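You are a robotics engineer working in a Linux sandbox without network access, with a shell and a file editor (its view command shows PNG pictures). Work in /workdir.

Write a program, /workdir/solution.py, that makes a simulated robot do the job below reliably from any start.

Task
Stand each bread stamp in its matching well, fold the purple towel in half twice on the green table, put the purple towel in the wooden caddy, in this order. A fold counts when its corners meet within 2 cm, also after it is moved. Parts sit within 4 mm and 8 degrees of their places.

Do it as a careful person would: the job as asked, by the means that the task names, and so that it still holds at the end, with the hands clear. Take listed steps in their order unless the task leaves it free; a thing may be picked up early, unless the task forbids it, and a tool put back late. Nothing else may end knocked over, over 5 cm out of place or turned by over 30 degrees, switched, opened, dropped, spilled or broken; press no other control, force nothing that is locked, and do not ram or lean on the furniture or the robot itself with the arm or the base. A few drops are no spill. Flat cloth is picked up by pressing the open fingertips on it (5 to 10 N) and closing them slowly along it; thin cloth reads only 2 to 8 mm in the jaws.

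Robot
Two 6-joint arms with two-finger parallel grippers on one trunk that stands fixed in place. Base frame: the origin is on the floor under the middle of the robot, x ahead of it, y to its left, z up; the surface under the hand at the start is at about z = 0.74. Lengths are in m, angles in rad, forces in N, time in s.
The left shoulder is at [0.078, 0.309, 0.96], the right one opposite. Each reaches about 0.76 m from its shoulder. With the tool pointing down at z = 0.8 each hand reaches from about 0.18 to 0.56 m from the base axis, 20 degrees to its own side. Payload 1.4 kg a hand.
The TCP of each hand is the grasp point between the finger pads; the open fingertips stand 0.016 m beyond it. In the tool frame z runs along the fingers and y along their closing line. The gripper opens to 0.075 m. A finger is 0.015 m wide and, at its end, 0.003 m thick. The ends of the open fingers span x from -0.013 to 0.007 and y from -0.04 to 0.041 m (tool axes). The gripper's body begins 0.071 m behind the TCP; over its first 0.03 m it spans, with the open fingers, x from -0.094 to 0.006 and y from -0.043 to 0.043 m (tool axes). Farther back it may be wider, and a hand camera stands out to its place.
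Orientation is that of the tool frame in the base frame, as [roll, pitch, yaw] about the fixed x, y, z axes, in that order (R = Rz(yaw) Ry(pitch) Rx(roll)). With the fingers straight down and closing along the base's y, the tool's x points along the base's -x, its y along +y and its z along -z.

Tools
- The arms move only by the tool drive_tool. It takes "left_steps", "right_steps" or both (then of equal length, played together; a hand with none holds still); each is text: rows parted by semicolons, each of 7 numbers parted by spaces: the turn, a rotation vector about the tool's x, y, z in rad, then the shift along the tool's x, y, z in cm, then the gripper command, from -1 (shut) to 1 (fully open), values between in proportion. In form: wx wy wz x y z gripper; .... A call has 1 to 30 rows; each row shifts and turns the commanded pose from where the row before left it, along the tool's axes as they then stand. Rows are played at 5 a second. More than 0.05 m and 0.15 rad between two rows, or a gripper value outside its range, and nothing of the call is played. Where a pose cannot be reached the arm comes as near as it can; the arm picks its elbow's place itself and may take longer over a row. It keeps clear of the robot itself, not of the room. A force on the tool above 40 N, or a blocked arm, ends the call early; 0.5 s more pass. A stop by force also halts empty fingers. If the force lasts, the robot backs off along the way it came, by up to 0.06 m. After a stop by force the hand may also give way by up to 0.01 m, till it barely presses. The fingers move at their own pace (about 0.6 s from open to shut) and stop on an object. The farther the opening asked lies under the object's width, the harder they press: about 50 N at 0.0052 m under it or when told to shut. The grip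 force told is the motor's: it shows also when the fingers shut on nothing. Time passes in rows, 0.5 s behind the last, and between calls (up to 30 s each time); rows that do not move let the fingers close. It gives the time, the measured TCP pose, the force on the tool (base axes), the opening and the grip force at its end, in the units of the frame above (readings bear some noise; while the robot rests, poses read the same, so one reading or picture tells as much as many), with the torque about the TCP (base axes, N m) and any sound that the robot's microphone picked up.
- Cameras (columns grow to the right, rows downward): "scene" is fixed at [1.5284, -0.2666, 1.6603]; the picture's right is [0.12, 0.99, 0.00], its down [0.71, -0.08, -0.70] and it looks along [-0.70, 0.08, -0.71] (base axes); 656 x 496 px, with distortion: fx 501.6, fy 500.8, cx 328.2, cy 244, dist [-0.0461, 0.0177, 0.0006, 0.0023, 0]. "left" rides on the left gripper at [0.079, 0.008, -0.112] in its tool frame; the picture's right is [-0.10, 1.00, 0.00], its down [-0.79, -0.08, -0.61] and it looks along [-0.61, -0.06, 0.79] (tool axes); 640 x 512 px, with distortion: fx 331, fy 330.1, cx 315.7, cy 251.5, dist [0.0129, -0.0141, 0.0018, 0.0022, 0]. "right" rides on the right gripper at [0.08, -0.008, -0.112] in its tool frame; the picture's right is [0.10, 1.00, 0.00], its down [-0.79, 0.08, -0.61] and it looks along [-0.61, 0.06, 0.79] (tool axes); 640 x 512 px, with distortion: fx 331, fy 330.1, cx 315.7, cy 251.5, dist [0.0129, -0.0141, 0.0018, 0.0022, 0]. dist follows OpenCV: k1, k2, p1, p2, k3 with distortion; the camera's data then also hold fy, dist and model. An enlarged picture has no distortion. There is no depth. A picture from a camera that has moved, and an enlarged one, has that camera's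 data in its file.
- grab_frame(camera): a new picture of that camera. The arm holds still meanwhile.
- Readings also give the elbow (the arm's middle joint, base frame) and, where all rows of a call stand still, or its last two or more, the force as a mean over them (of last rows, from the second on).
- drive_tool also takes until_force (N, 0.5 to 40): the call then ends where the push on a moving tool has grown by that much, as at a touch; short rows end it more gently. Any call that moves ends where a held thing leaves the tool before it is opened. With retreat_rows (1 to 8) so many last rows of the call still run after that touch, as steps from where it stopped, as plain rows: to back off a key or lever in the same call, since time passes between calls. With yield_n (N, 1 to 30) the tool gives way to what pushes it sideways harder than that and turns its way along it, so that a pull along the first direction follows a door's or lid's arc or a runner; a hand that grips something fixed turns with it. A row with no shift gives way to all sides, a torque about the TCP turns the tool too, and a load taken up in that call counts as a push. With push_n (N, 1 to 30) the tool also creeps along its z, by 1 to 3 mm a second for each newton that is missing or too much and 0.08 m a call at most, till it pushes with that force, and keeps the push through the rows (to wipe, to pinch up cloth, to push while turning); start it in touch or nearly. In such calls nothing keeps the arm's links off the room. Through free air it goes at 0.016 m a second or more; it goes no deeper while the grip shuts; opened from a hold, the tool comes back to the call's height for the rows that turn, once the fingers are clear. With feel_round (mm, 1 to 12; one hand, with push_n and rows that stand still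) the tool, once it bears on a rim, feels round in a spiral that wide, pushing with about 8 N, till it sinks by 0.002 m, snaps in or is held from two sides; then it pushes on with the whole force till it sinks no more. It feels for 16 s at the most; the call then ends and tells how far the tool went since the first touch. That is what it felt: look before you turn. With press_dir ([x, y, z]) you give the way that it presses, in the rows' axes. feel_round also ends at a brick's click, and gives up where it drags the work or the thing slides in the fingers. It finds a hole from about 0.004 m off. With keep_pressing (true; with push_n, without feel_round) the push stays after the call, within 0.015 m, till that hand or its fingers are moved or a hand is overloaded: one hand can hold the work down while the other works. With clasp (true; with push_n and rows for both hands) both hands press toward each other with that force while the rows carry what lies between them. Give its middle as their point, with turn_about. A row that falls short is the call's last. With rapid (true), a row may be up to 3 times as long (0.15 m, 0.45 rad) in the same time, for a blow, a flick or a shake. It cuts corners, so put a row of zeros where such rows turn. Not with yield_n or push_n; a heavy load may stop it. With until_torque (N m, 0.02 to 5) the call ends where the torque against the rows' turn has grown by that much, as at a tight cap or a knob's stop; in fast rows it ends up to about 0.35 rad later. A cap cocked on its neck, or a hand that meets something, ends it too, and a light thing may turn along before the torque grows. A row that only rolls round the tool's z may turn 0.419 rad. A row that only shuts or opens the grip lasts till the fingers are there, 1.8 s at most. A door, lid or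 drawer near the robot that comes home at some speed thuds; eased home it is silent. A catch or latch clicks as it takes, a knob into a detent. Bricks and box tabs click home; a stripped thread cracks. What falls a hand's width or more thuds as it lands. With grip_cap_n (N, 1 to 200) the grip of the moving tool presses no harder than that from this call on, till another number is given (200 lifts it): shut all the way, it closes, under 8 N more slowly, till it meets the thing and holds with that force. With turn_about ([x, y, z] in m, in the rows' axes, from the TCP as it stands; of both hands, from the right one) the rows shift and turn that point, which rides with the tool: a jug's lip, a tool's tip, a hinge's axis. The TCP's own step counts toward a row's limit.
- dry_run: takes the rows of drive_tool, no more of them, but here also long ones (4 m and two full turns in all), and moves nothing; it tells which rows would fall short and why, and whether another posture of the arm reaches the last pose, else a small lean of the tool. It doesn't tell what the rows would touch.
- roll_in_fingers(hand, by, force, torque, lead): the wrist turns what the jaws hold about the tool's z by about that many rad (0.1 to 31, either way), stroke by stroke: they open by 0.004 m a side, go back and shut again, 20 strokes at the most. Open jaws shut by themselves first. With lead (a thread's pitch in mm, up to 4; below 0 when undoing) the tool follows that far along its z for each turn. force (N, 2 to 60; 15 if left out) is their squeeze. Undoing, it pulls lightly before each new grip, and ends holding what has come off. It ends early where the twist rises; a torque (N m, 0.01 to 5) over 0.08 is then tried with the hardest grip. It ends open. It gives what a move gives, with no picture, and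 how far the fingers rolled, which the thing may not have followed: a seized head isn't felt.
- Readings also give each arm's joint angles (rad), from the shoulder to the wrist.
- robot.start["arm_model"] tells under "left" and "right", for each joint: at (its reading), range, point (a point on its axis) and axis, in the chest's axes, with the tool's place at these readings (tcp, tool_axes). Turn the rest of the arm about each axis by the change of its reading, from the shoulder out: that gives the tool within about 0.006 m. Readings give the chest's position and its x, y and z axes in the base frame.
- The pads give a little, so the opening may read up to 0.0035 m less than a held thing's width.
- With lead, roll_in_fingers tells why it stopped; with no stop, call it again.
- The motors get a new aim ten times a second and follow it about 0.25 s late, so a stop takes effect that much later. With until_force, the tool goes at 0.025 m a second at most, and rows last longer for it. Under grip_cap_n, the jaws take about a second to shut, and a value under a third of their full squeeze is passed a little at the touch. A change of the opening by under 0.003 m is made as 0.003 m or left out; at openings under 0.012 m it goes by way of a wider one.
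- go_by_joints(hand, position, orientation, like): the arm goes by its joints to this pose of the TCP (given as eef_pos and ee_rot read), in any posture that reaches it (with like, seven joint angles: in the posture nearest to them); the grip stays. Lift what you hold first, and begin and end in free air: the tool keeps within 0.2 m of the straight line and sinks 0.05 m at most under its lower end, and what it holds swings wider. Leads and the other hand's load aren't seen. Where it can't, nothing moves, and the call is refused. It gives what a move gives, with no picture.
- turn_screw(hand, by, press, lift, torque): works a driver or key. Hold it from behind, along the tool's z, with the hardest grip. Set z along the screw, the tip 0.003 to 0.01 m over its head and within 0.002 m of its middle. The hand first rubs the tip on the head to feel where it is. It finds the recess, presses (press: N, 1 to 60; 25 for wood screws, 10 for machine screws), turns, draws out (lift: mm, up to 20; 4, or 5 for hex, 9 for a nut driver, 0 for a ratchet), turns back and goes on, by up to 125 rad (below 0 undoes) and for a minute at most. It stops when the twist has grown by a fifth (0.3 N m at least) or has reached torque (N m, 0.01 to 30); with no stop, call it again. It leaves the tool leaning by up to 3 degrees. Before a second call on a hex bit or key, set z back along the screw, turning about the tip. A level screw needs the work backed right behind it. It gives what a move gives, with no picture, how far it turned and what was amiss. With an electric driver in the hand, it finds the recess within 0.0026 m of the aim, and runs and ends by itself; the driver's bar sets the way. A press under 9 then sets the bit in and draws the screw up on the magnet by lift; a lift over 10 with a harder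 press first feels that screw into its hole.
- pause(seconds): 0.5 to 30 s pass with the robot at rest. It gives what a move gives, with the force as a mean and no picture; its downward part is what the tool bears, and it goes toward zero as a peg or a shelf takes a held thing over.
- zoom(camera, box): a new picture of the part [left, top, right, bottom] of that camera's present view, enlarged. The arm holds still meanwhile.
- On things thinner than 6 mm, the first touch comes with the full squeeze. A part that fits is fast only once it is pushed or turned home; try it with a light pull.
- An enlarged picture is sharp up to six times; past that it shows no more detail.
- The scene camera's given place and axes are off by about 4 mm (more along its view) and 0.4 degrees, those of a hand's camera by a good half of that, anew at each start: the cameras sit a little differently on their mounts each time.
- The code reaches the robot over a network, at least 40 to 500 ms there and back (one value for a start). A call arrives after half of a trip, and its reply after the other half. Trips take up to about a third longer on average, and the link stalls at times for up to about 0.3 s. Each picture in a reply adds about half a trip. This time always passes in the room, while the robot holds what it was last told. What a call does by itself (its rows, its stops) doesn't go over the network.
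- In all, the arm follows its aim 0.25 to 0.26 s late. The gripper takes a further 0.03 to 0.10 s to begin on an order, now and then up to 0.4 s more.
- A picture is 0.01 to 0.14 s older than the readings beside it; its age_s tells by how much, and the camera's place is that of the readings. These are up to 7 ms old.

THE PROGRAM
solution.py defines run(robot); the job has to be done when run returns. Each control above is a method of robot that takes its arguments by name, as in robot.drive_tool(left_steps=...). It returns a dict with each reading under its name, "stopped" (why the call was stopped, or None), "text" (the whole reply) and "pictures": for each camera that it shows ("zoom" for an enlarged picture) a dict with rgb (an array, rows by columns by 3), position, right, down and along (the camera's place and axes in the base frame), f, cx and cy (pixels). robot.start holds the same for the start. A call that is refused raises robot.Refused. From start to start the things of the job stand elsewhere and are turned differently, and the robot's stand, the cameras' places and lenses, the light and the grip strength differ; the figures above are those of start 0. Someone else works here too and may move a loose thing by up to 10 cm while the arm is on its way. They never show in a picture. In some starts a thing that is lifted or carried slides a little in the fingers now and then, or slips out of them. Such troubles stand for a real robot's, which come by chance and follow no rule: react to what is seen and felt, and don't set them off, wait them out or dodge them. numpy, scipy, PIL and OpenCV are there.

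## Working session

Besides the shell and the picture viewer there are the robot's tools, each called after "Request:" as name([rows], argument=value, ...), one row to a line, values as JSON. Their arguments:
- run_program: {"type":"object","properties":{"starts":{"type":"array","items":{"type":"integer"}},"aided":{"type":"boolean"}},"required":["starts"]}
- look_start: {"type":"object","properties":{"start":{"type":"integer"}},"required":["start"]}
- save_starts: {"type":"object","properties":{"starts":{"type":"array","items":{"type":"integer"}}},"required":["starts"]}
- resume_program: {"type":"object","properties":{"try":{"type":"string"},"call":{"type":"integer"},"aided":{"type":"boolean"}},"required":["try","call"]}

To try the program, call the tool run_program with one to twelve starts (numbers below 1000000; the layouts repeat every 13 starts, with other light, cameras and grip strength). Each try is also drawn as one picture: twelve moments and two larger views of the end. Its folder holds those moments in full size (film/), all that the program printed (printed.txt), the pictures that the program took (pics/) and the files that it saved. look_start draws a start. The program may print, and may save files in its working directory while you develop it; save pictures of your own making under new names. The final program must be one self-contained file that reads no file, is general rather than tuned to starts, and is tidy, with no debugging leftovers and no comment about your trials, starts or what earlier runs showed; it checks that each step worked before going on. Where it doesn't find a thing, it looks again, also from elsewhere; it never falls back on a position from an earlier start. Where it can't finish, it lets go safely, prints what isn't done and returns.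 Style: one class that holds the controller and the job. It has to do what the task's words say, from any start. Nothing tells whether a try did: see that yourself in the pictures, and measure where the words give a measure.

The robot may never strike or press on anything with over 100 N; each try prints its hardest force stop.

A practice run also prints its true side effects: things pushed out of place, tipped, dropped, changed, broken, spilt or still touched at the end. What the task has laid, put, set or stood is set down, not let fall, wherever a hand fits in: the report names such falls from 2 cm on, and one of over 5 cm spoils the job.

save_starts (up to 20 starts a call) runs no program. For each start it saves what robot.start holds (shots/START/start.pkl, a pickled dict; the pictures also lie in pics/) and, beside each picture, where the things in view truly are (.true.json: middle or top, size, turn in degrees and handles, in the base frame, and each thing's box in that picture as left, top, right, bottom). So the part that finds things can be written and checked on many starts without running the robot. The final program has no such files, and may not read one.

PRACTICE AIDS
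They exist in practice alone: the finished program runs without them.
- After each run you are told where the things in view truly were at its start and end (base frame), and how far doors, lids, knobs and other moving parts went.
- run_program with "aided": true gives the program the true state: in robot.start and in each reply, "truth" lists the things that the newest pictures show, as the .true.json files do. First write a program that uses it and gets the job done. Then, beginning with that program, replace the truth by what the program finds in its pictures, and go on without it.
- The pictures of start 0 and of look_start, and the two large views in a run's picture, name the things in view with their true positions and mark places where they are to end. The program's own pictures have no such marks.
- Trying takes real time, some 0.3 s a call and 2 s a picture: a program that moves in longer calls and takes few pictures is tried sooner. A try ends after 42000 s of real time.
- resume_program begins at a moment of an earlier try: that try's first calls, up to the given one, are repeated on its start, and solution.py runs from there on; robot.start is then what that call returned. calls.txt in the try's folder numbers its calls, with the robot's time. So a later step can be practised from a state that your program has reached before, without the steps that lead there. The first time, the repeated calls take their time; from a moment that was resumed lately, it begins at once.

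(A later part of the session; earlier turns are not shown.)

```bash
cd /workdir; cat src/b_job.py; cat src/dev_tail.py
```

```text
# ---------------------------------------------------------------- the controller and the job

class Job:
    def __init__(self, robot):
        self.robot, self.reading = robot, robot.start
        self.error = {hand: np.zeros(15) for hand in SIDE}
        self.aim = {hand: self.read_pose(hand) for hand in SIDE}
        self.goal = {hand: Step(*self.aim[hand], FULL_OPENING, 0.0) for hand in SIDE}
        self.trim = {hand: np.zeros(6) for hand in SIDE}
        self.scene_fix = np.eye(3), np.zeros(3)
        self.overview = self.caddy = self.board = self.table_corner = self.held = self.packet = None
        self.stamps = {}
        self.failed_grasps = {kind: [] for kind in range(len(WELLS))}

    # ---- moving

    def read_pose(self, hand):
        return np.array(self.reading[hand + "_eef_pos"]), Rotation.from_euler("xyz", self.reading[hand + "_ee_rot"]).as_matrix()

    def width(self, hand):
        return self.reading[hand + "_width"]

    def true_pose(self, hand, q):
        """Where the tool truly is when the joints read these angles."""
        position, axes = pose_of(hand, q + self.error[hand][JOINTS])
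        return position + self.error[hand][BASE], axes

    def joints(self, hand, position, axes):
        """What the joints read when the tool truly is at this pose."""
        return joints_of(hand, position - self.error[hand][BASE], axes, self.error[hand][JOINTS])[0]

    def pose(self, hand):
        """Where the tool truly is."""
        return self.true_pose(hand, joints_of(hand, *self.read_pose(hand))[0])

    def room(self, hand, position, axes):
        """The room to the limits of reach at a true pose; below 0 the pose can't be reached."""
        return joints_of(hand, position - self.error[hand][BASE], axes, self.error[hand][JOINTS])[1]

    def drive(self, plans, pace=0.045, **options):
        """Leads one hand or both through lists of steps; returns why the robot stopped, or None."""
        rows = {hand: [self.goal[hand]] for hand in plans}
        for stage in zip(*plans.values()):
            count = 1
            for hand, wish in zip(plans, stage):
                start = rows[hand][-1]
                end = start._replace(**{name: value for name, value in wish._asdict().items() if value is not None})
                rows[hand].append(end)
                count = max(count, wish.rows or 1, np.linalg.norm(end.position - start.position) / pace + abs(end.push - start.push) / 4,
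                            np.linalg.norm(turn_between(start.axes, end.axes)) / 0.135 + abs(end.push - start.push) / 7)
            for row in rows.values():
                row[-1:] = [between(*row[-2:], part) for part in np.linspace(0, 1, int(np.ceil(count)) + 1)[1:]]
        for hand, row in rows.items():
            if min(self.room(hand, step.position, step.axes) for step in row[1:]) < -0.02:
                raise Trouble(f"the {hand} hand can't reach that far")
        for first in range(1, len(row), 30):
            steps = {hand + "_steps": ";".join(self.row_to(hand, step) for step in row[first:first + 30]) for hand, row in rows.items()}
            self.reading = self.robot.drive_tool(**steps, **options)
            stop = self.reading["stopped"] or ("out of reach" if "out of reach" in self.reading["text"] else None)
            if stop:
                for hand in plans:
                    self.take_over(hand)
                lost = re.search(r"row (\d+).*left the tool", stop)
                index = min(first + int(lost[1]), len(row) - 1) if lost else None
                if lost and all(row[index].opening for row in rows.values()):  # cloth has only brushed the open fingers
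                    return self.drive({hand: row[index:] for hand, row in rows.items()}, pace, **options)
                return stop
        return None

    def lead(self, plans, pace=0.045):
        """Drives through steps that nothing should stop."""
        stop = self.drive(plans, pace)
        if stop:
            raise Trouble(f"a hand was stopped: {stop}")

    def row_to(self, hand, step):
        """The row that leads on to a step. To push down, the soft joints are aimed as far past it as they will yield."""
        q = self.joints(hand, step.position, step.axes) + self.trim[hand]
        if step.push:
            heights = np.array([fingertips(*self.true_pose(hand, q + 1e-4 * one))[2] for one in np.eye(7, 6)])
            q = q - step.push * (heights[:6] - heights[6]) / 1e-4 / JOINT_STIFFNESS
        (position, axes), (old_position, old_axes) = pose_of(hand, q), self.aim[hand]
        spin, shift = turn_between(old_axes, axes), position - old_position
        part = 1 / max(1, np.linalg.norm(spin) / 0.149, np.linalg.norm(shift) / 0.049)
        self.aim[hand], self.goal[hand] = (old_position + part * shift, old_axes @ turn(part * spin)), step
        row = *(part * spin), *(100 * part * shift @ old_axes), 2 * step.opening / FULL_OPENING - 1
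        return " ".join(f"{value:.5f}" for value in row)

    def take_over(self, hand):
        """Goes on from where the tool is, as the robot does after a stop."""
        self.aim[hand], self.trim[hand] = self.read_pose(hand), np.zeros(6)
        self.goal[hand] = Step(*self.pose(hand), self.goal[hand].opening, 0.0)

    def sweep(self, hand, start, end, count=None):
        """Steps that lead from one step to another by even turns of the joints."""
        first, last = self.joints(hand, *start[:2]), self.joints(hand, *end[:2])
        count = count or int(abs(last - first).max() / 0.25) + 1
        return [Step(*self.true_pose(hand, q), end.opening, end.push) for q in np.linspace(first, last, count + 1)[1:]]

    def swing(self, targets):
        """Sweeps of equal length that lead each hand to its target."""
        count = max(len(self.sweep(hand, self.goal[hand], target)) for hand, target in targets.items())
        return {hand: self.sweep(hand, self.goal[hand], target, count) for hand, target in targets.items()}

    def rest_pose(self, hand):
        position = np.array([0.24, 0.42 * SIDE[hand], 1.06])
        return position, tool_axes(heading(position - shoulder(hand)), 0.3)

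    def park(self, *hands):
        self.drive(self.swing({hand: Step(*self.rest_pose(hand), FULL_OPENING) for hand in hands}))

    # ---- looking

    def scene_view(self, point=None, width=None):
        """A picture from the scene camera: all of it, or enlarged to a level disc of this width around a point."""
        if point is None:
            picture = self.robot.grab_frame(camera="scene")["pictures"]["scene"]
        else:
            size = np.array(self.overview.image.shape[1::-1])
            rim = project(self.overview, point + width / 2 * np.array([level(angle) for angle in np.arange(16) * np.pi / 8]))
            half = min(1, (np.ptp(rim, axis=0) / size).max()) * size / 2
            middle = np.clip((rim.min(0) + rim.max(0)) / 2, half, size - half)
            picture = self.robot.zoom(camera="scene", box=[int(value) for value in (*(middle - half), *(middle + half))])["pictures"]["zoom"]
        view = make_view(picture)
        view.R, view.t = self.scene_fix[0] @ view.R, view.t + self.scene_fix[1]
        if point is None:
            self.overview = view
        return view

    def hand_view(self, hand):
        view = make_view(self.robot.grab_frame(camera=hand)["pictures"][hand])
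        position, axes = self.read_pose(hand)
        view.hand, view.joints = hand, joints_of(hand, position, axes)[0]
        view.mount = axes.T @ view.R, (view.t - position) @ axes
        view.R, view.t = self.hand_camera(view)
        return view

    def mounted(self, view):
        """The true axes and place, in the tool's frame, of the camera that took a hand's picture."""
        (axes, origin), error = view.mount, self.error[view.hand]
        return axes @ turn(error[CAMERA_TURN]), origin + axes @ error[CAMERA_SHIFT]

    def hand_camera(self, view):
        (position, axes), (mount_axes, mount_origin) = self.true_pose(view.hand, view.joints), self.mounted(view)
        return axes @ mount_axes, position + axes @ mount_origin

    def look_at(self, hand, point, distance, tilt=0.0, roll=0.0, swerve=0.0):
        """A hand's picture that has the point in the part that the fingers leave free."""
        for swerve, tilt, distance in product(swerve * np.linspace(1, 0, 6), np.arange(tilt, 1.2, 0.1), distance + np.arange(3) * 0.05):
            axes = tool_axes(heading(point - shoulder(hand)) + swerve, tilt, roll)
            position = point - axes @ (distance * np.array([-0.34, 0, 0.94]) + [0.079, 0, -0.112])
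            if position[2] > TABLE_Z + 0.15 and self.room(hand, position, axes) > 0.08:
                self.drive({hand: self.swing({hand: Step(position, axes, FULL_OPENING)})[hand] + [Step(rows=1)]})
                return self.hand_view(hand)
        raise Trouble(f"the {hand} hand has no view of {point.round(2)}")

    # ---- calibration

    def find_caddy(self):
        """Finds the caddy with the scene camera; returns the enlarged view of it."""
        axes, origin = find_rectangle(self.scene_view(), (WOOD, WHITE), (0.145, 0.14), TABLE_Z + 0.015)
        view, fits = self.scene_view(origin, 0.62), []
        for quarter in range(4):
            caddy = caddy_body(axes @ turn(quarter * np.pi / 2 * Z), origin)
            caddy.t = on_level(view, project(view, origin) + best_shift(view, caddy, 24)[0], TABLE_Z)
            align_flat([view], caddy, (14, 8, 4))
            fits.append((best_shift(view, caddy, 0)[1], caddy))
        score, self.caddy = max(fits, key=lambda fit: fit[0])
        if score < 0.45:
            raise Trouble("the caddy was not found")
        align_flat([view], self.caddy, (3, 2))
        return view

    def calibrate(self):
        """Finds the errors of both arms and of the scene camera, and the caddy's place, from views of the caddy."""
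        self.park(*SIDE)
        scene, sightings, finger_ends = self.find_caddy(), [], []
        self.fit_errors(sightings, finger_ends)
        for hand in (RIGHT, LEFT):
            views = [self.hand_view(hand)]
            for distance, tilt, roll in ((0.36, 0.0, 0.0), (0.3, 0.5, 0.8), (0.32, 0.4, -0.8)):
                views.append(self.look_at(hand, placed(self.caddy, 0.03 * Y), distance, tilt, roll))
                fit = align_camera(views[-1], self.caddy, 50)
                if fit.share > 0.5 and fit.count > 250:
                    spread = np.linalg.inv(fit.certainty) + np.diag(np.repeat([0.002, 0.0006], 3) ** 2)
                    sightings.append((views[-1], np.linalg.cholesky(np.linalg.inv(spread)).T))
                    self.fit_errors(sightings, finger_ends)
            pixels = fingertip_pixels(views)
            finger_ends += [(views[0], pixels)] * (pixels is not None)
            self.park(hand)
        if self.follow_caddy(self.scene_view(self.caddy.t, 0.62)) > 0:
            raise Trouble("the caddy has been moved")
        if min(sum(view.hand == hand for view, _ in sightings) for hand in SIDE) < 2:
            raise Trouble("the hands' cameras don't see the caddy well")
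        axes, origin = scene.R, scene.t
        shift, spin = self.fit_errors(sightings, finger_ends)
        self.caddy.R, self.caddy.t = spin @ self.caddy.R, self.caddy.t + shift
        align_camera(scene, self.caddy, 50, (0.01, 0.012))
        self.scene_fix = scene.R @ axes.T @ self.scene_fix[0], scene.t - origin + self.scene_fix[1]
        self.table_corner = near_right_corner(self.scene_view(), self.caddy.t)

    def fit_errors(self, sightings, finger_ends):
        """Fits the arms' errors to where the hands' cameras saw the caddy and their own fingers.

        Returns the shift and the turn of the caddy that go with them.
        """
        def residuals(values):
            self.error = {LEFT: values[:15], RIGHT: values[15:30]}
            shift, spin = np.array([*values[30:32], 0]), turn(values[32] * Z)
            misses = [values / np.r_[ERROR_SPREAD, ERROR_SPREAD, 0.015, 0.015, 0.006]]
            for hand in SIDE:  # pointing down ahead of its shoulder, a hand is within millimetres of where it reads
                ahead = shoulder(hand) + [0.34, 0, -0.11]
                misses.append((self.true_pose(hand, joints_of(hand, ahead, tool_axes(0, 0))[0])[0] - ahead) / 0.004)
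            for view, weight in sightings:
                axes, origin = self.hand_camera(view)
                misses.append(weight @ np.r_[turn_between(spin @ view.R, axes), origin - spin @ (view.t - self.caddy.t) - self.caddy.t - shift])
            for view, pixels in finger_ends:
                axes, origin = self.mounted(view)
                misses.append((project(Record(K=view.K, R=axes, t=origin), FINGER_ENDS) - pixels).ravel() / 0.5)
            return np.concatenate(misses)

        solution = least_squares(residuals, np.zeros(33), x_scale=0.01, loss="soft_l1", f_scale=2)
        self.fit_log = solution
        residuals(solution.x)
        for hand in SIDE:
            self.goal[hand] = Step(*self.true_pose(hand, joints_of(hand, *self.aim[hand])[0]), *self.goal[hand][2:])
        return np.array([*solution.x[30:32], 0]), turn(solution.x[32] * Z)

import builtins, os, pickle, time
np.set_printoptions(precision=4, suppress=True, linewidth=170)
def log(*a):
    with open('log.txt', 'a') as f: builtins.print(*a, file=f)
def things(r): return {t['name'] + ('_top' if 'top' in t else ''): t for t in r.get('truth', [])}
def start_no(): return int(os.getcwd().split('start')[-1].split('_')[0])
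class Spy:
    def __init__(s, robot): s.r = robot; s.start = robot.start; s.Refused = robot.Refused; s.truth = things(robot.start); s.n = 0; s.pics = []
    def __getattr__(s, name):
        def call(**kw):
            r = getattr(s.r, name)(**kw); s.n += 1; s.truth.update(things(r)); s.last = r
            x = [l for l in r['text'].split('\n') if not l.startswith(('left_', 'right_', 'chest', 'clock', 'left joints', 'right joints'))]
            if any(x) and name == "drive_tool": log('  TEXT', s.n, ' '.join(x)[:300])
            if 'out of reach' in r['text']: log('  ROWS', {k: str(v)[:300] for k, v in kw.items()}, r['text'])
            return r
        return call
class Dev(Job):
    def __init__(s, robot):
        super().__init__(Spy(robot))
    def drive(s, *a, **k):
        r = super().drive(*a, **k)
        if s.overview is not None: s.save()
        return r
    def show(s, *hands, tag=''):
        for h in hands:
            p, R = s.pose(h); g, G = s.goal[h][:2]
            dq = joints_of(h, *s.read_pose(h))[0] - joints_of(h, *s.aim[h])[0]
            log(tag, '#%d' % s.robot.n, h[0], 't', s.reading['clock'], p, 'err', ((p - g) * 1000).round(1), np.degrees(G @ turn_between(G, R)).round(1), 'dq', (dq * 1000).round(), 'F', s.reading[h + '_force'], 'w', s.width(h), s.reading[h + '_grip_force'])
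    def towel(s, tag=''):
        t = s.robot.truth['purple towel']
        C = np.array(t['own_corners']); D = np.linalg.norm(C[:, None] - C[None], axis=2)
        u = unit((np.array(t['centre']) - C.mean(0)) * [1, 1, 0]); a = turn(-0.62 * Z) @ u; rel = (C[:0:-1] - C[0]) @ np.array([a, -np.cross(a, Z), Z]).T
        if D.max() < 0.09: log('TOWEL', tag, '#%d' % s.robot.n, 'at', C[0].round(3), 'loop,closed,up', *(rel * 1000).round().astype(int), 'max', round(D.max() * 1000), 'top', t['top_z'], 'open', t['lies_open'])
        else: log('TOWEL', tag, '#%d' % s.robot.n, C.round(3).tolist(), '1-0, 2-3', *((C[[1, 2]] - C[[0, 3]]) * 1000).round().astype(int), 'top', t['top_z'], 'open', t['lies_open'])
        return C
    def save(s, name='state.pkl'):
        pickle.dump({k: v for k, v in s.__dict__.items() if k not in ('robot', 'reading', 'fit_log') and not k.startswith('overview')} | dict(goal={h: tuple(g) for h, g in s.goal.items()}, overview=Record(K=s.overview.K, R=s.overview.R, t=s.overview.t, image=np.zeros((*s.overview.image.shape[:2], 0)))), open('%03d_' % s.robot.n + name, 'wb'))
    def load(s, f):
        d = pickle.load(open(f, 'rb')); s.__dict__.update(d)
        s.goal = {h: Step(*g) for h, g in d['goal'].items()}; s.overview.image = np.zeros((496, 656, 0))
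    def z(s, p, w=0.6, tag=''):
        s.scene_view(np.array(p, float), w); return s.towel(tag)

def dry(j, plans):
    aim, goal = dict(j.aim), dict(j.goal)
    k = {h + '_steps': ';'.join(j.row_to(h, s._replace(opening=0.0)) for s in plans[h]) for h in plans}
    j.aim, j.goal = aim, goal
    return j.robot.dry_run(**k)
Dev.note = lambda s, **k: log('  note', '#%d' % s.robot.n, ' '.join(f'{a} {np.round(b, 4)}' for a, b in k.items()))
def _peek(s, p, tag, w=0.4):
    s.z(p, w, tag); log('    widths', s.width(LEFT), s.width(RIGHT))
Dev.peek = _peek
def _find_folded(s, *a, **k):
    P = Job.find_folded(s, *a, **k); s.towel('seen'); s.save(); return P
Dev.find_folded = _find_folded
def _bodies(s, without=None): return Job.bodies(s, without) + getattr(s, 'virtual', [])
Dev.bodies = _bodies
def fake_stamps(s):
    s.stamps = {}; s.virtual = [s.in_its_well(k) for k in range(5)]; s.board = board_body(s.caddy.R, placed(s.caddy, np.array([0.02, 0.21, 0])))
def _find_towel(s):
    T = Job.find_towel(s); C = s.towel('flat'); log('   found', T.middle, C.mean(0), heading(T.across), T.whole); return T
Dev.find_towel = _find_towel
def _calibrate(s):
    Job.calibrate(s); s.off = s.caddy.t - s.robot.truth['wooden caddy']['centre']; s.off[2] = 0; s.save()
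    log('CAL off', s.off, 'yaw', heading(s.caddy.R[:, 0]), 'corner', s.table_corner, 'chi', (s.fit_log.fun[39:] ** 2).mean().round(2), len(s.fit_log.fun), *[(s.error[h] * 1000).round().astype(int) for h in SIDE])
Dev.calibrate = _calibrate
def true_mid(s, kind):
    t = s.robot.truth.get(STAMP_NAMES[kind] + ' bread stamp')
    return (np.array(t['centre']) + s.off, t['tilt']) if t else (np.zeros(3), None)
def report(s, tag, stamp):
    c, tilt = true_mid(s, stamp.kind)
    log('   ', tag, '#%d' % s.robot.n, 't', s.reading['clock'], 'kind', stamp.kind, 'est-true', ((placed(stamp, 0.046 * Z) - c) * 1000).round(1), 'tilt', round(np.degrees(np.arccos(min(1, stamp.R[2, 2]))), 1), tilt, 'true-well', ((c - 0.046 * Z - s.well(stamp.kind)) * 1000).round(1), 'w', s.width(LEFT))
def keep(s, view, tag):
    v = Record(**{k: x for k, x in vars(view).items() if k not in ('chance', 'image')}, rgb=np.uint8(view.image.clip(0, 255).round()))
    pickle.dump(dict(view=v, truth=dict(s.robot.truth), off=getattr(s, 'off', None), caddy=s.caddy, board=s.board, stamps=s.stamps, held=s.held, pose=s.pose(LEFT), corner=s.table_corner), open('%03d_%s.view' % (s.robot.n, tag), 'wb'))
    return view
Dev.hand_view = lambda s, hand: keep(s, Job.hand_view(s, hand), hand)
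Dev.scene_view = lambda s, *a: keep(s, Job.scene_view(s, *a), 'scene')
def _survey(s):
    Job.survey(s); b = s.robot.truth['stamp board']
    log('SURVEY board', ((s.board.t - b['centre'] - s.off) * 1000).round(1), np.degrees(heading(s.board.R[:, 0])).round(1), b['yaw'] - 90)
    for st in s.stamps.values(): report(s, 'found', st)
    s.save()
Dev.survey = _survey
def _see_held(s, view, *a):
    st = Job.see_held(s, view, *a); report(s, 'held', st); return st
Dev.see_held = _see_held
def desc(A):
    az = heading(A[:, 1]) - np.pi / 2; return 'az %d tilt %d' % ((np.degrees(az) + 180) % 360 - 180, np.degrees(np.arctan2(A[:, 2] @ level(az), -A[2, 2])))
def _take(s, stamp, grasp):
    log('TAKE #%d' % s.robot.n, stamp.kind, 'cost %.2f' % grasp.cost, grasp.along, desc(grasp.step.axes), 'real %d' % (time.time() - T0)); Job.take(s, stamp, grasp)
Dev.take = _take
def _release(s, opening):
    k = s.held.kind; log('    release', desc(s.goal[LEFT].axes))
    try: Job.release(s, opening)
    finally:
        if k in s.stamps: report(s, 'SET', s.stamps[k])
    s.save()
Dev.release = _release
T0 = time.time()
def print(*a): log('PRINT', *a); builtins.print(*a)
def _settle(s, *a, **k):
    n = s.robot.n; Job.settle(s, *a, **k); log('    settle', s.robot.n - n, ((s.pose(LEFT)[0] - s.goal[LEFT].position) * 1000).round(1))
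Dev.settle = _settle
Dev.peek_hand = lambda s, tag: s.hand_view(LEFT) if getattr(s, 'verbose', 0) else None
def _raw(j, tag, p):
    if not getattr(j, 'verbose', 0): return
    h = min(SIDE, key=j.width); j.scene_view(np.array(p, float) + 0.08 * Y, 0.5); t = j.robot.truth['purple towel']; C = np.array(t['own_corners'])
    log(tag, '#%d' % j.robot.n, 'tip', ((j.tip(h) - j.off) * 1000).round(), *(C * 1000).round().astype(int), 'top', t['top_z'], 'w', j.width(h))
Dev.raw = _raw
P = dict(gap=0.048, out=0.01, at=0.072, rise=0.004, push=4, stages=3)
def next_trial():
    import json
    L = open('/workdir/trials.txt').read().strip().split('\n')
    open('/workdir/trials.txt', 'w').write('\n'.join(L[1:]) + '\n')
    P.update(eval('dict(' + L[0] + ')')); log('TRIAL', L[0])
def resumed(robot):
    j = Dev(robot); n = start_no()
    j.load('/workdir/runs/' + open('/workdir/points.txt').read().split('\n%d ' % n)[1].split()[0] + '_state.pkl')
    return j
def _attempt(s, step):
    log('=====', step.__name__, s.robot.n, 't', s.reading['clock'], 'real', round(time.time() - T0))
    if s.overview is not None: s.save()
    return Job.attempt(s, step)
Dev.attempt = _attempt
P['d'] = (0, 0)
def _peek_both(s, spots):
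    if not getattr(s, 'verbose', 0): return
    C = np.array(s.flat_corners) + s.off; a = unit((C[0] - C[1]) * [1, 1, 0]); m = (C[0] + C[1]) / 2
    log('RES pinch', [round(1000 * (spots[h] - m) @ a, 1) for h in SIDE], [round(1000 * (s.tip(h) - m) @ a, 1) for h in SIDE], [round(1000 * (s.tip(h) - m) @ np.cross(a, Z), 1) for h in SIDE], [s.width(h) for h in SIDE])
    for h in SIDE: s.hand_view(h)
Dev.peek = _peek_both
def _find_towel2(s):
    T = _find_towel(s); s.flat_corners = s.robot.truth['purple towel']['own_corners']; return T
Dev.find_towel = _find_towel2
```

View /workdir/v/a.png

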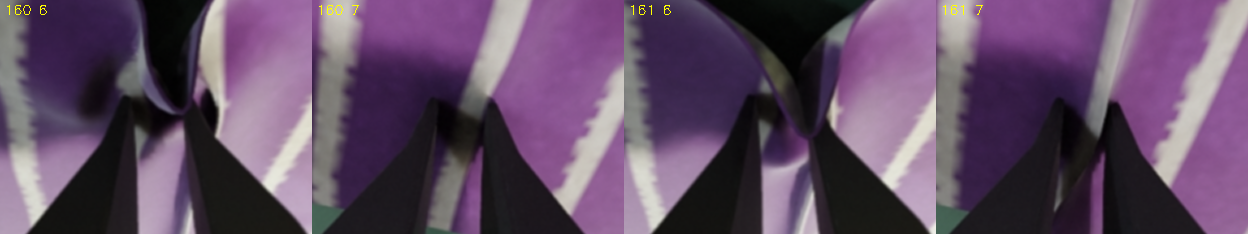

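```bash
cd /workdir; cat src/e90.py src/e66.py src/release.py; sed -n '/===== fold_lengthwise/,$p' runs/157_start1003/log.txt | cut -c1-260 | head -70
```

```text
class Lite(Job):
    def __init__(s, robot): super().__init__(Spy(robot))
    save, load, note = Dev.save, Dev.load, Dev.note
    def drive(s, *a, **k):
        r = super().drive(*a, **k)
        if s.overview is not None: s.save()
        return r
    def raw(s, *a, **k): pass
    peek = raw
    show = Dev.show
    def attempt(s, step):
        log('=====', step.__name__, s.robot.n, 't', s.reading['clock'], 'real', round(time.time() - T0)); return super().attempt(step)
    def hand_view(s, hand): return keep(s, super().hand_view(hand), hand)
    def scene_view(s, *a): return keep(s, super().scene_view(*a), 'scene')
    def take(s, stamp, grasp):
        log('TAKE #%d' % s.robot.n, stamp.kind, 'cost %.2f' % grasp.cost, grasp.along, desc(grasp.step.axes)); super().take(stamp, grasp)
    def calibrate(s):
        super().calibrate(); log('CAL', s.caddy.t, heading(s.caddy.R[:, 0]), s.table_corner, 'chi', (s.fit_log.fun[39:] ** 2).mean().round(2))
def run(robot):
    j = Lite(robot); j.run(); log('real', time.time() - T0)
def _raw2(j, tag, p):
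    if tag != 'RES B': return
    C = np.array(j.robot.truth['purple towel']['own_corners']) + j.off
    log(tag, '#%d' % j.robot.n, *((C - p) * 1000).round().astype(int), 'tip', ((j.tip(RIGHT) - p) * 1000).round())
Dev.raw = _raw2
def run(robot):
    j = Dev(robot); j.calibrate(); fake_stamps(j)
    for step in (j.fold_lengthwise, j.fold_across, j.stow_towel):
        log('=====', step.__name__, j.robot.n, 'real', round(time.time() - T0)); step()
    log('real', time.time() - T0)
"""Builds the final solution.py: the sources without the development lines."""
import re, ast, glob, os
os.chdir('/workdir/src')
text = ''.join(open(f).read() for f in ['a_head.py', 'a_stamps.py', 'a_clear.py', 'b_job.py'] + sorted(glob.glob('c_*.py')))
lines = [l for l in text.split('\n') if not re.match(r'\s*self\.(note|show|raw|peek)\(|\s*self\.fit_log', l)]
text = '\n'.join(lines).rstrip('\n') + '\n\n\ndef run(robot):\n    Job(robot).run()\n'
ast.parse(text)
assert not re.search(r"\bP\[|\.note\(|\.raw\(|\.show\(|log\(\'", text)
open('../solution.py', 'w').write(text)
print(len(text.split('\n')), 'lines')
===== fold_lengthwise 118 t 198.8 real 753
  note #119 lean 3.1416
  note #119 slide [ 0.  0. -1.] jaws [0.1203 0.9927 0.    ] shift [0.     0.1275 0.    ] angle 0
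  note #119 routes 1 lack -0.006
  note #123 routes 1 lack -0.006
  note #125 lean 0.12
  note #127 across 0.0039 along -0.0138 stripes [-0.1057 -0.0542 -0.0017  0.05    0.101 ]
  note #128 across -0.0157 along 0.0029 stripes [-0.1125 -0.0615 -0.0115  0.0375  0.086   0.132 ]
  note #129 misses [[-0.0003  0.0007  0.    ]
 [-0.0018  0.0005  0.    ]]
  note #131 w [0.0022 0.    ] grip [32.9 37.1]
  note #133 up [-0.0875 -0.0372  0.03    0.082 ] w 0.0022 lean 0.1561 room 0.1428
  note #135 across -0.0149 along -0.0088 stripes [-0.1047 -0.0572 -0.0097  0.038   0.087   0.1328]
  note #136 misses [[-0.0019 -0.0015  0.    ]]
  note #138 w [0.0016] grip [33.1]
  note #140 up [-0.0882 -0.0385  0.0005  0.0293  0.0638  0.111 ] w 0.0016 lean 0.0102 room 0.8497
  note #141 w [0.0022 0.0014] grip [32.7 33.4]
===== fold_across 144 t 248.0 real 1138
  note #147 rough [ 0.3576 -0.4593  0.74  ] side [ 0.2825 -0.4182  0.74  ] hem [ 0.3542 -0.4413  0.74  ] edge [ 0.3542 -0.5299  0.74  ]
  note #147 length 0.465 breadth 0.1551 angle 0.0154 short 0.1061 aside -0.0146
  note #147 slide [ 0.  0. -1.] jaws [1. 0. 0.] shift [ 0.013 -0.106  0.   ] angle 0.0154
  note #147 routes 1 lack -0.006
  note #150 lack 0.0015
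  note #151 lack 0.0002
  note #152 routes 1 lack -0.006
  note #156 rough [ 0.3713 -0.5627  0.74  ] side [ 0.2983 -0.5229  0.74  ] hem [ 0.3704 -0.5467  0.74  ] edge [ 0.3704 -0.5295  0.74  ]
  note #156 length 0.465 breadth 0.1542 angle -0.0023 short 0.0004 aside -0.0008
  note #160 rough [ 0.3713 -0.5627  0.74  ] side [ 0.2983 -0.5229  0.74  ] hem [ 0.3704 -0.5477  0.74  ] edge [ 0.3704 -0.53    0.74  ]
  note #160 routes 1 lack -0.006
0.27 #162 r t 276.0 [ 0.3646 -0.5134  0.7459] err [ 1.4 -0.9 -0.5] [-0.5 -0.2 -0. ] dq [  1.  -3.   3. -11.   2.   3.] F [-2.5, 3.3, 0.2] w 0.072 0.1
  note #167 bite 0.0171 aside 0.074 tail [ 0.2898 -0.0967  0.74  ] drawn 0.005 w 0.0019
  note #168 miss [ 0.0018 -0.0006  0.0186] w 0.0019
===== stow_towel 171 t 293.4 real 1435
  note #172 length 0.2692 breadth 0.1673 miss [-0.0462 -0.162   0.    ] angle 1.6893
  note #172 slide [ 0.  0. -1.] jaws [0.3739 0.9275 0.    ] shift [0.0462 0.162  0.    ] angle 1.7493
  note #172 routes 1 lack -0.006
  note #176 routes 1 lack -0.006
  note #178 length 0.2603 breadth 0.1799 miss [-0.0008 -0.0144  0.    ] angle 0.0767
  note #181 rough [ 0.2867 -0.0643  0.74  ] side [ 0.3187 -0.1704  0.74  ] hem [ 0.2831 -0.1125  0.74  ] edge [ 0.2693 -0.1125  0.74  ]
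  note #181 length 0.2601 breadth 0.1799 angle 0.0768 short 0.0313 aside 0.0044
  note #181 slide [ 0.1987  0.     -0.9801] jaws [0. 1. 0.] shift [-0.0346  0.0142  0.    ] angle 0.0768
  note #181 routes 1 lack -0.006
  note #184 lack 0.0088
  note #185 lack 0.0015
  note #186 lack 0.0006
  note #187 routes 1 lack -0.006
  note #191 rough [ 0.2583 -0.0701  0.74  ] side [ 0.3046 -0.1686  0.74  ] hem [ 0.2541 -0.1166  0.74  ] edge [ 0.2705 -0.1166  0.74  ]
  note #191 length 0.2527 breadth 0.1784 angle -0.0627 short 0.0011 aside 0.0103
  note #192 caddy_share 0.8527 moved [ 0.0001 -0.0001  0.    ] shift [0 2] score 0.6197999715805054
  note #192 routes 1 lack -0.006
0.27 #194 l t 341.3 [ 0.2885 -0.1119  0.7467] err [-1.5 -2.4  1.7] [-0.3  0.2 -0.1] dq [ 3. -3. -5.  6. -4.  4.] F [-0.3, -0.2, 2.5] w 0.072 0.0
  note #203 length 0.2561 breadth 0.1734 miss [0.0091 0.0026 0.    ] angle 0.1129 jut [0.0081 0.0071]
  note #203 slide [ 0.  0. -1.] jaws [0.3739 0.9275 0.    ] shift [-0.0091 -0.0026  0.    ] angle 0.1242
  note #203 routes 1 lack -0.006
  note #207 routes 1 lack -0.006
  note #209 length 0.2524 breadth 0.1729 miss [0.0048 0.0023 0.    ] angle 0.0272 jut [-0.0047 -0.0039]
===== stand_stamps 209 t 377.5 real 2046
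  note #210 caddy_share 0.8149 moved [ 0.0004 -0.0004  0.    ] shift [0 0] score 0.6344000101089478
  note #212 caddy 0.8438 count 362 values [ 0.005  -0.0009 -0.0031 -0.0004  0.0015  0.0005]
  note #212 kind 0 score 0.0397 seated 0.5239 off [ 0.0003 -0.0007  0.0009]
  note #212 kind 4 score 0.0132 seated 0.7085 off [ 0.0003 -0.0005 -0.0008]
  note #212 kind 3 score 0.045 seated 0.4527 off [ 0.0007 -0.0001 -0.0006]
  note #212 kind 2 score 0.0923 seated 0.8095 off [ 0.0003  0.0002 -0.0011]
  note #212 kind 1 score 0.2036 seated 0.1655 off [ 0.0008 -0.0044 -0.004 ]
PRINT Done.
real 2083.7645156383514
```

```bash
cd /workdir; sed -n 1,140p src/a_head.py
```

```text
"""Stands five bread stamps in their wells, folds a towel twice and lays it in the caddy.

Things are found by fitting their known shapes to the pictures. The caddy also serves as the
target against which the scene camera and the joints of both arms are calibrated.
Lengths are in m and angles in rad, in the base frame unless a comment says otherwise.
"""
import re
from collections import namedtuple
from contextlib import suppress
from itertools import product
from types import SimpleNamespace as Record

import cv2
import numpy as np
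from scipy.optimize import least_squares
from scipy.spatial.transform import Rotation
from scipy.stats import theilslopes

X, Y, Z = np.eye(3)
TABLE_Z, TABLE_LENGTH = 0.74, 1.2

LEFT, RIGHT = "left", "right"
SIDE = {LEFT: 1, RIGHT: -1}
JOINT_RANGE = np.array([[-2.58, 3.01], [-1.53, 2.05], [0.04, 3.05], [-1.53, 1.53], [0.04, 3.1], [-2.05, 2.05]])
JOINT_STIFFNESS = np.array([80, 80, 80, 10, 10, 10])  # N m per rad
UPPER_ARM, FOREARM = 0.264, np.array([0.245, 0, 0.06])
WRIST_TO_TCP = np.array([0.044, 0, 0.1663])
FINGERTIP = np.array([-0.003, 0, 0.016])
FULL_OPENING = 0.075
CHEST_CLEAR = 0.188  # the least x of a wrist in front of the chest
HAND = np.zeros(3), np.eye(3)  # the tool's pose in its own frame
FINGER_SECTIONS = ((0.016, -0.007, 0.003), (0.008, -0.012, 0.005), (0, -0.018, 0.007), (-0.01, -0.027, 0.01), (-0.02, -0.036, 0.013),
                   (-0.03, -0.047, 0.017), (-0.04, -0.06, 0.022), (-0.052, -0.094, 0.026), (-0.068, -0.094, 0.027))  # z, least x, thickness
FINGER_ENDS = np.array([[0.003, 0.04, 0.016], [0.003, -0.04, 0.016]])  # as a hand's camera sees them, in tool axes

# The five stamps and their wells go by their colours, from the largest to the smallest.
RED, YELLOW, WHITE, GREEN, BLUE, WOOD, TABLE, BOARD, GREY, PURPLE, SHADED_WOOD, SHADED_TABLE = range(12)
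STAMP_NAMES = ("largest", "large", "medium", "small", "smallest")
HEAD_RADIUS = np.array([0.027, 0.0235, 0.02, 0.017, 0.014])
WELLS = np.array([[x, 0.101, 0.008] for x in (-0.1034, -0.0388, 0.0188, 0.0704, 0.1165)])
COMPARTMENT = 0.138, 0.096  # half the length and the breadth of the towel's place in the caddy
TOWEL_WIDTH, TOWEL_LENGTH, STRIP_LENGTH = 0.317, 0.46, 0.465
HOVER = 0.06  # how far from a stamp the open hand stops to look at it
OVERHANG = 0.0175  # how far a hem may jut past the table's edge and still stay level
HEM_INSET = 0.055  # how far from its hems the hands take the open towel
MIDDLE_STRIPE = -0.005  # where the towel's middle stripe runs, across from its middle line
PINCHED_STRIPES = np.array([-0.084, -0.035, 0.025, 0.072])  # where the others run, from fingers that have lifted one even ridge

# Each colour as a chain of regressions on g = log(green), r = log(red) - g and b = log(blue) - g:
# mean and spread of g; mean, slope on g and spread of r; mean, slopes on g and r, spread of b.
COLOURS = np.float32([
    [3.48, 0.45, 1.30, -0.25, 0.15, -0.37, 0.08, -0.09, 0.12],
    [4.52, 0.45, 0.42, -0.28, 0.07, -1.43, -0.38, -1.64, 0.19],
    [4.89, 0.33, 0.11, -0.16, 0.05, -0.18, 0.00, -1.04, 0.05],
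    [4.24, 0.45, -0.67, -0.19, 0.19, -0.85, 0.05, 0.16, 0.12],
    [3.81, 0.45, -0.37, -0.12, 0.17, 0.34, -0.07, -0.52, 0.08],
    [4.71, 0.40, 0.38, -0.33, 0.07, -0.67, -0.10, -1.12, 0.17],
    [5.05, 0.35, -0.25, 0.20, 0.08, -0.21, 0.15, 0.00, 0.07],
    [5.12, 0.22, 0.15, -0.22, 0.04, -0.37, 0.10, -1.57, 0.05],
    [3.65, 0.42, 0.06, 0.01, 0.07, -0.13, 0.05, -0.06, 0.09],
    [4.55, 0.45, 0.44, -0.35, 0.11, 0.40, -0.10, 0.59, 0.08],
    [3.60, 0.35, 0.36, 0.35, 0.16, -0.68, -0.08, 0.00, 0.10],
    [3.60, 0.40, -0.21, -0.16, 0.07, -0.30, 0.00, 0.00, 0.05]])


# A stage of a move: the TCP's pose, the jaws' opening, a downward push in N and the least number of
# rows to take for it. What is None stays as it was.
Step = namedtuple("Step", "position axes opening push rows", defaults=[None] * 5)


# What an arm's readings miss: offsets of its joints, a shift of its base, and a turn and a shift of its camera.
JOINTS, BASE, CAMERA_TURN, CAMERA_SHIFT = slice(0, 6), slice(6, 9), slice(9, 12), slice(12, 15)
ERROR_SPREAD = np.r_[0.004, 0.004, 0.004, 0.06, 0.04, 0.05, np.repeat([0.05, 0.003], 3), 0.002, 0.002, 0.003]


class Trouble(Exception):
    """A step did not go as planned."""


# ---------------------------------------------------------------- geometry and kinematics

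def turn(vector):
    return cv2.Rodrigues(np.asarray(vector, float))[0]


def turn_between(start, end):
    """The rotation vector, in the axes of start, that leads to end."""
    return Rotation.from_matrix(start.T @ end).as_rotvec()


def unit(vector):
    return vector / np.linalg.norm(vector, axis=-1, keepdims=True)


def heading(vector):
    return np.arctan2(vector[1], vector[0])


def level(angle):
    return np.array([np.cos(angle), np.sin(angle), 0])


def angle_between(start, end):
    """The turn about z that leads from one direction to another."""
    return heading(turn(-heading(start) * Z) @ end)


def flat(point):
    return np.array([point[0], point[1], TABLE_Z])


def tool_axes(azimuth, tilt, roll=0.0):
    """Fingers down, then tilted to point toward the azimuth, then rolled about themselves."""
    return turn(azimuth * Z) @ turn(-tilt * Y) @ np.diag([-1.0, 1, -1]) @ turn(roll * Z)


def edge_axes(inward, lean, tilt):
    """Jaws closing across an edge; the fingers tilt along it and then lean to point inward."""
    along = np.cross(inward, Z)
    return turn(lean * along) @ tool_axes(heading(along), tilt)


def fingertips(position, axes):
    return position + axes @ FINGERTIP


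def tips_at(point, axes, *rest, **named):
    """The step that brings the middle of the fingertips to a point."""
    return Step(point - axes @ FINGERTIP, axes, *rest, **named)


def between(start, end, part):
    position, opening, push = (old + part * (new - old) for old, new in
                               ((start.position, end.position), (start.opening, end.opening), (start.push, end.push)))
    return Step(position, start.axes @ turn(part * turn_between(start.axes, end.axes)), opening, push)


def shoulder(hand):
    return np.array([0.06, 0.3 * SIDE[hand], 0.96])
```

```bash
cd /workdir; ls runs/157_start1003/*.view | tail -22; cat dev/vv.py; cd dev; python vv.py 3 0.7 157_start1003,147,156,160,167
```

```text
runs/157_start1003/135_right.view
runs/157_start1003/140_right.view
runs/157_start1003/144_scene.view
runs/157_start1003/145_scene.view
runs/157_start1003/147_right.view
runs/157_start1003/154_scene.view
runs/157_start1003/156_right.view
runs/157_start1003/158_right.view
runs/157_start1003/160_right.view
runs/157_start1003/167_right.view
runs/157_start1003/171_scene.view
runs/157_start1003/172_scene.view
runs/157_start1003/178_scene.view
runs/157_start1003/179_scene.view
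runs/157_start1003/181_left.view
runs/157_start1003/189_scene.view
runs/157_start1003/191_left.view
runs/157_start1003/192_scene.view
runs/157_start1003/203_scene.view
runs/157_start1003/209_scene.view
runs/157_start1003/210_scene.view
runs/157_start1003/212_left.view
"""python dev/vv.py cols scale run,n,n run,n : saved views"""
import sys, glob, pickle, numpy as np, cv2
cols, scale, tiles = int(sys.argv[1]), float(sys.argv[2]), []
for a in sys.argv[3:]:
    run, *ns = a.split(',')
    for n in ns:
        im = pickle.load(open(glob.glob('/workdir/runs/%s*/%03d_*.view' % (run, int(n)))[0], 'rb'))['view'].rgb
        im = cv2.resize(im, (int(640 * scale), int(512 * scale)), interpolation=cv2.INTER_AREA).copy(); cv2.putText(im, run[-4:] + ' ' + n, (4, 16), 0, 0.5, (255, 255, 0)); tiles.append(im)
while len(tiles) % cols: tiles.append(tiles[0] * 0)
cv2.imwrite('/workdir/v/a.png', np.vstack([np.hstack(tiles[i:i + cols]) for i in range(0, len(tiles), cols)])[..., ::-1])
```

```bash
cd /workdir; grep -n "def " src/a_head.py | sed -n 20,80p; sed -n '/^def towel_points/,$p' src/a_head.py
```

```text
204:def stamp_profile(kind):
211:def stamp_body(kind, axes, origin):
216:def placed(body, points):
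220:def covers(body, points):
225:def carried(body, start, end):
233:def make_view(picture):
244:def colour_chances(image):
263:def project(view, points):
268:def rays(view, pixels):
272:def on_level(view, pixels, height):
277:def chance_at(view, colour, pixels):
284:def cast(view, pixels, bodies):
309:def outline(view, body):
336:def expected_edges(view, body, others, shading=False):
353:def match_edges(edges, reach):
373:def best_shift(view, body, reach, others=()):
386:def align(views, body, put, start, spread, reaches, others=()):
397:        def misses(trial):
401:        def residuals(trial):
411:def align_camera(view, body, reach, spread=(0.1, 0.02), others=()):
415:    def put(values):
422:def align_flat(views, body, reaches=(14, 8, 4, 3, 2), others=()):
426:    def put(values):
432:def find_rectangle(view, colours, half, height, others=()):
450:def fingertip_pixels(views):
465:def largest_patch(mask):
470:def table_grid(middle, half, cell, height=0.002):
476:def from_above(view, grid):
483:def commonest(lengths):
489:def near_right_corner(view, point):
502:def edge_beside(view, point, inward):
511:def towel_points(view, middle, height=0.002, half=(0.35, 0.4), rim=True):
522:def corner_of(points, way):
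530:def border_of(points, through, way, half=0.015):
540:def rectangle_of(points, way):
550:def stripes_beside(view, point, across):
def towel_points(view, middle, height=0.002, half=(0.35, 0.4), rim=True):
    """The points of a 1 mm grid around a place at which the view shows the towel, with its light rim or only as far as it is purple."""
    grid = table_grid(middle, half, 0.001, height)
    seen, disc = from_above(view, grid), cv2.getStructuringElement(cv2.MORPH_ELLIPSE, (29, 29))
    purple = cv2.morphologyEx(np.uint8(seen[..., 0] > 0.5), cv2.MORPH_OPEN, np.ones((3, 3))) * (grid[..., 0] > 0.2)
    near = cv2.dilate(purple, disc)
    cloth = near * (seen[..., 0] + seen[..., 1] > 0.5) if rim else cv2.erode(near, disc)
    cloth = cv2.morphologyEx(cv2.morphologyEx(cloth, cv2.MORPH_CLOSE, np.ones((5, 5))), cv2.MORPH_OPEN, np.ones((3, 3)))
    return grid[largest_patch(cloth > 0)]


def corner_of(points, way):
    """The corner of a patch of points that lies farthest along a diagonal way."""
    if not len(points):
        raise Trouble("a corner is not seen where it should be")
    reach = points @ unit(way)
    return flat(points[reach > reach.max() - 0.003].mean(0) + 0.003 * unit(way))


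def border_of(points, through, way, half=0.015):
    """Where a patch of points ends along a way, going by a band around the line through a point."""
    along, beside = (points - through) @ way, (points - through) @ np.cross(Z, way)
    lanes = [along[abs(beside - at) < 0.001] for at in np.arange(-half, half, 0.002)]
    ends = [lane.max() for lane in lanes if len(lane)]
    if len(ends) < len(lanes) / 2:
        raise Trouble("an edge is not seen where it should be")
    return flat(through + np.median(ends) * way)


def rectangle_of(points, way):
    """The rectangle around a patch of points, along its main axes; its length is taken along the one that is nearest to a way."""
    main = heading(np.linalg.eigh(np.cov(points[:, :2].T))[1][:, 1])
    along = max((level(main + side * np.pi / 2) for side in range(4)), key=lambda side: side @ way)
    axes = np.array([along, np.cross(along, Z)])
    low, high = np.percentile(points @ axes.T, [1, 99], axis=0)
    length, breadth = (high - low) / 0.98
    return Record(middle=flat((low + high) / 2 @ axes), along=along, across=axes[1], length=length, breadth=breadth)


def stripes_beside(view, point, across):
    """How far across from a point the towel's light stripes run."""
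    steps, band = np.arange(-0.13, 0.13, 0.0005), np.arange(-0.01, 0.01, 0.001)
    light = from_above(view, flat(point) + 0.001 * Z + band[:, None, None] * np.cross(Z, across) + steps[:, None] * across)[..., 1].mean(0)
    runs = np.split(steps, np.flatnonzero(np.diff(light > 0.35)) + 1)[int(light[0] <= 0.35)::2]
    return np.array([run.mean() for run in runs if len(run) > 6])
```

View /workdir/v/a.png

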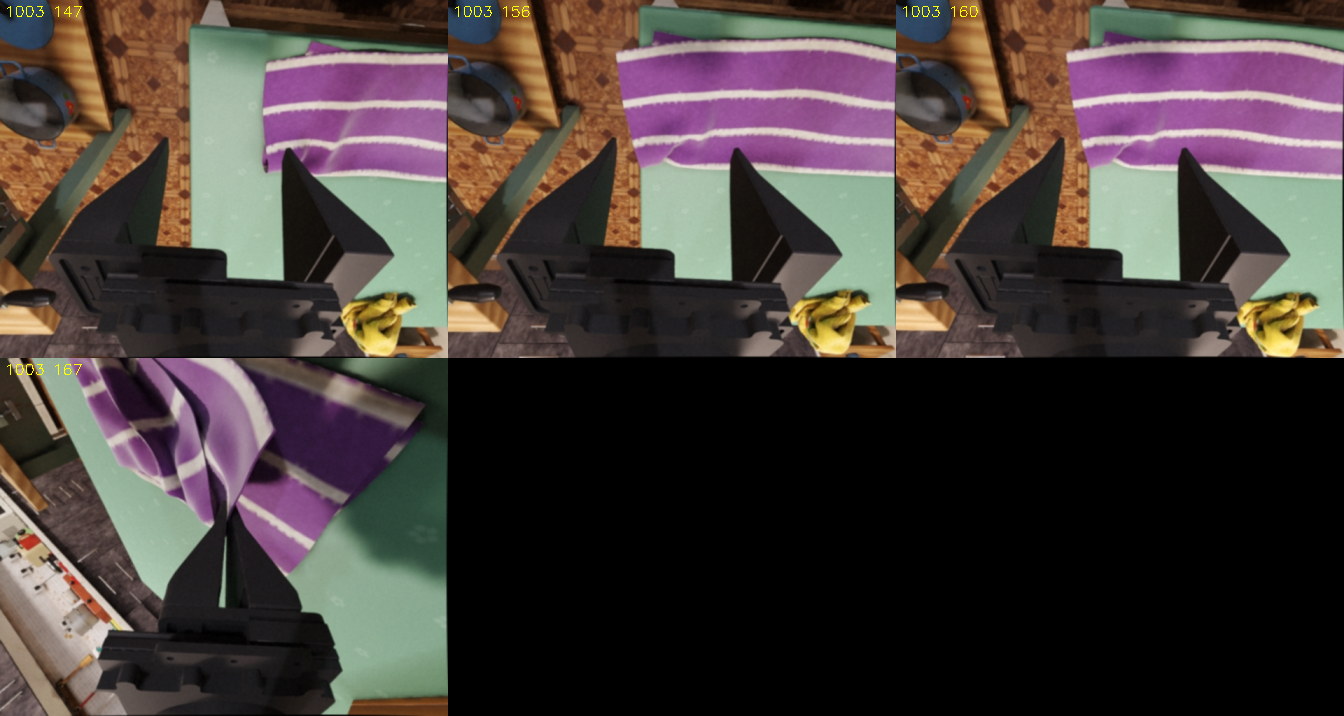

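```bash
cd /workdir; grep -h "note.* up " runs/157_*/log.txt runs/15[0-6]_*/log.txt | cut -c1-150 | tail -50; for r in 1005 1006 1012; do grep " up " runs/157_start$r/log.txt | cut -c1-20; done; cd dev; python vv.py 3 0.7 157_start1003,128,133,135,140
```

```text
  note #133 up [-0.0875 -0.0372  0.03    0.082 ] w 0.0022 lean 0.1561 room 0.1428
  note #140 up [-0.0882 -0.0385  0.0005  0.0293  0.0638  0.111 ] w 0.0016 lean 0.0102 room 0.8497
  note #119 up [-0.0892 -0.0375 -0.003   0.0245  0.0748  0.1258] w 0.0019 lean 0.3399 room 0.089
  note #120 up [-0.084  -0.0352  0.024   0.0713  0.1203] w 0.002 lean 0.0063 room 0.764
  note #168 up [-0.09    0.0268  0.0775  0.127 ] w 0.0019 lean 0.3598 room 0.0981
  note #169 up [-0.0832 -0.0347  0.024   0.071   0.119 ] w 0.0019 lean 0.0129 room 0.5618
  note #144 up [-0.0877 -0.037   0.0008  0.028   0.078   0.1275] w 0.0021 lean 0.3586 room 0.1129
  note #145 up [-0.084  -0.0347  0.0243  0.0728  0.1223] w 0.0021 lean 0.0095 room 0.7811
  note #175 up [-0.0942 -0.0337  0.0205  0.0588  0.104 ] w 0.0019 lean 0.2274 room 0.1461
  note #188 up [-0.1175 -0.068  -0.019   0.012   0.0523  0.0873] w 0.0015 lean 0.0225 room 0.6395
  note #35 up [-0.0885 -0.0367  0.0028  0.0268  0.0775  0.1268] w 0.0018 lean 0.4785 room 0.1084
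  note #36 up [-0.1218 -0.0875 -0.036   0.024   0.0728  0.1225] w 0.0019 lean 0.0067 room 0.9028
  note #36 up [-0.0872 -0.0357  0.0275  0.078   0.1273] w 0.0022 lean 0.1301 room 0.1088
  note #37 up [-0.0867 -0.036   0.0258  0.0718  0.1195] w 0.002 lean 0.0106 room 0.8335
  note #36 up [-0.086  -0.0362 -0.0007  0.0293  0.0795] w 0.002 lean 0.3348 room 0.11
  note #37 up [-0.0847 -0.0357  0.023   0.07    0.1188] w 0.002 lean 0.0019 room 0.7773
  note #36 up [-0.088   0.0245  0.0755  0.1258] w 0.0019 lean 0.3408 room 0.0889
  note #37 up [-0.083  -0.0337  0.0243  0.071   0.119 ] w 0.0019 lean 0.0121 room 0.571
  note #45 up [-0.0847 -0.0352  0.0228  0.0685  0.116 ] w 0.0019 lean 0.0058 room 0.5915
  note #53 up [-0.0842 -0.0347  0.0268  0.0718  0.1193] w 0.0019 lean 0.0061 room 0.6107
  note #36 up [-0.0875 -0.0357  0.0015  0.027   0.0773  0.1273] w 0.0021 lean 0.3602 room 0.1209
  note #37 up [-0.0842 -0.0345  0.0265  0.0743  0.1233] w 0.0021 lean 0.0073 room 0.7866
  note #43 up [-0.0872  0.0298  0.081 ] w 0.0019 lean 0.3126 room 0.1117
  note #51 up [-0.0845 -0.0352  0.0268  0.0718  0.1198] w 0.0019 lean 0.0082 room 0.6929
  note #119 up [-0.0
  note #120 up [-0.0
  note #168 up [-0.0
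  note #169 up [-0.0
  note #144 up [-0.0
  note #145 up [-0.0
```

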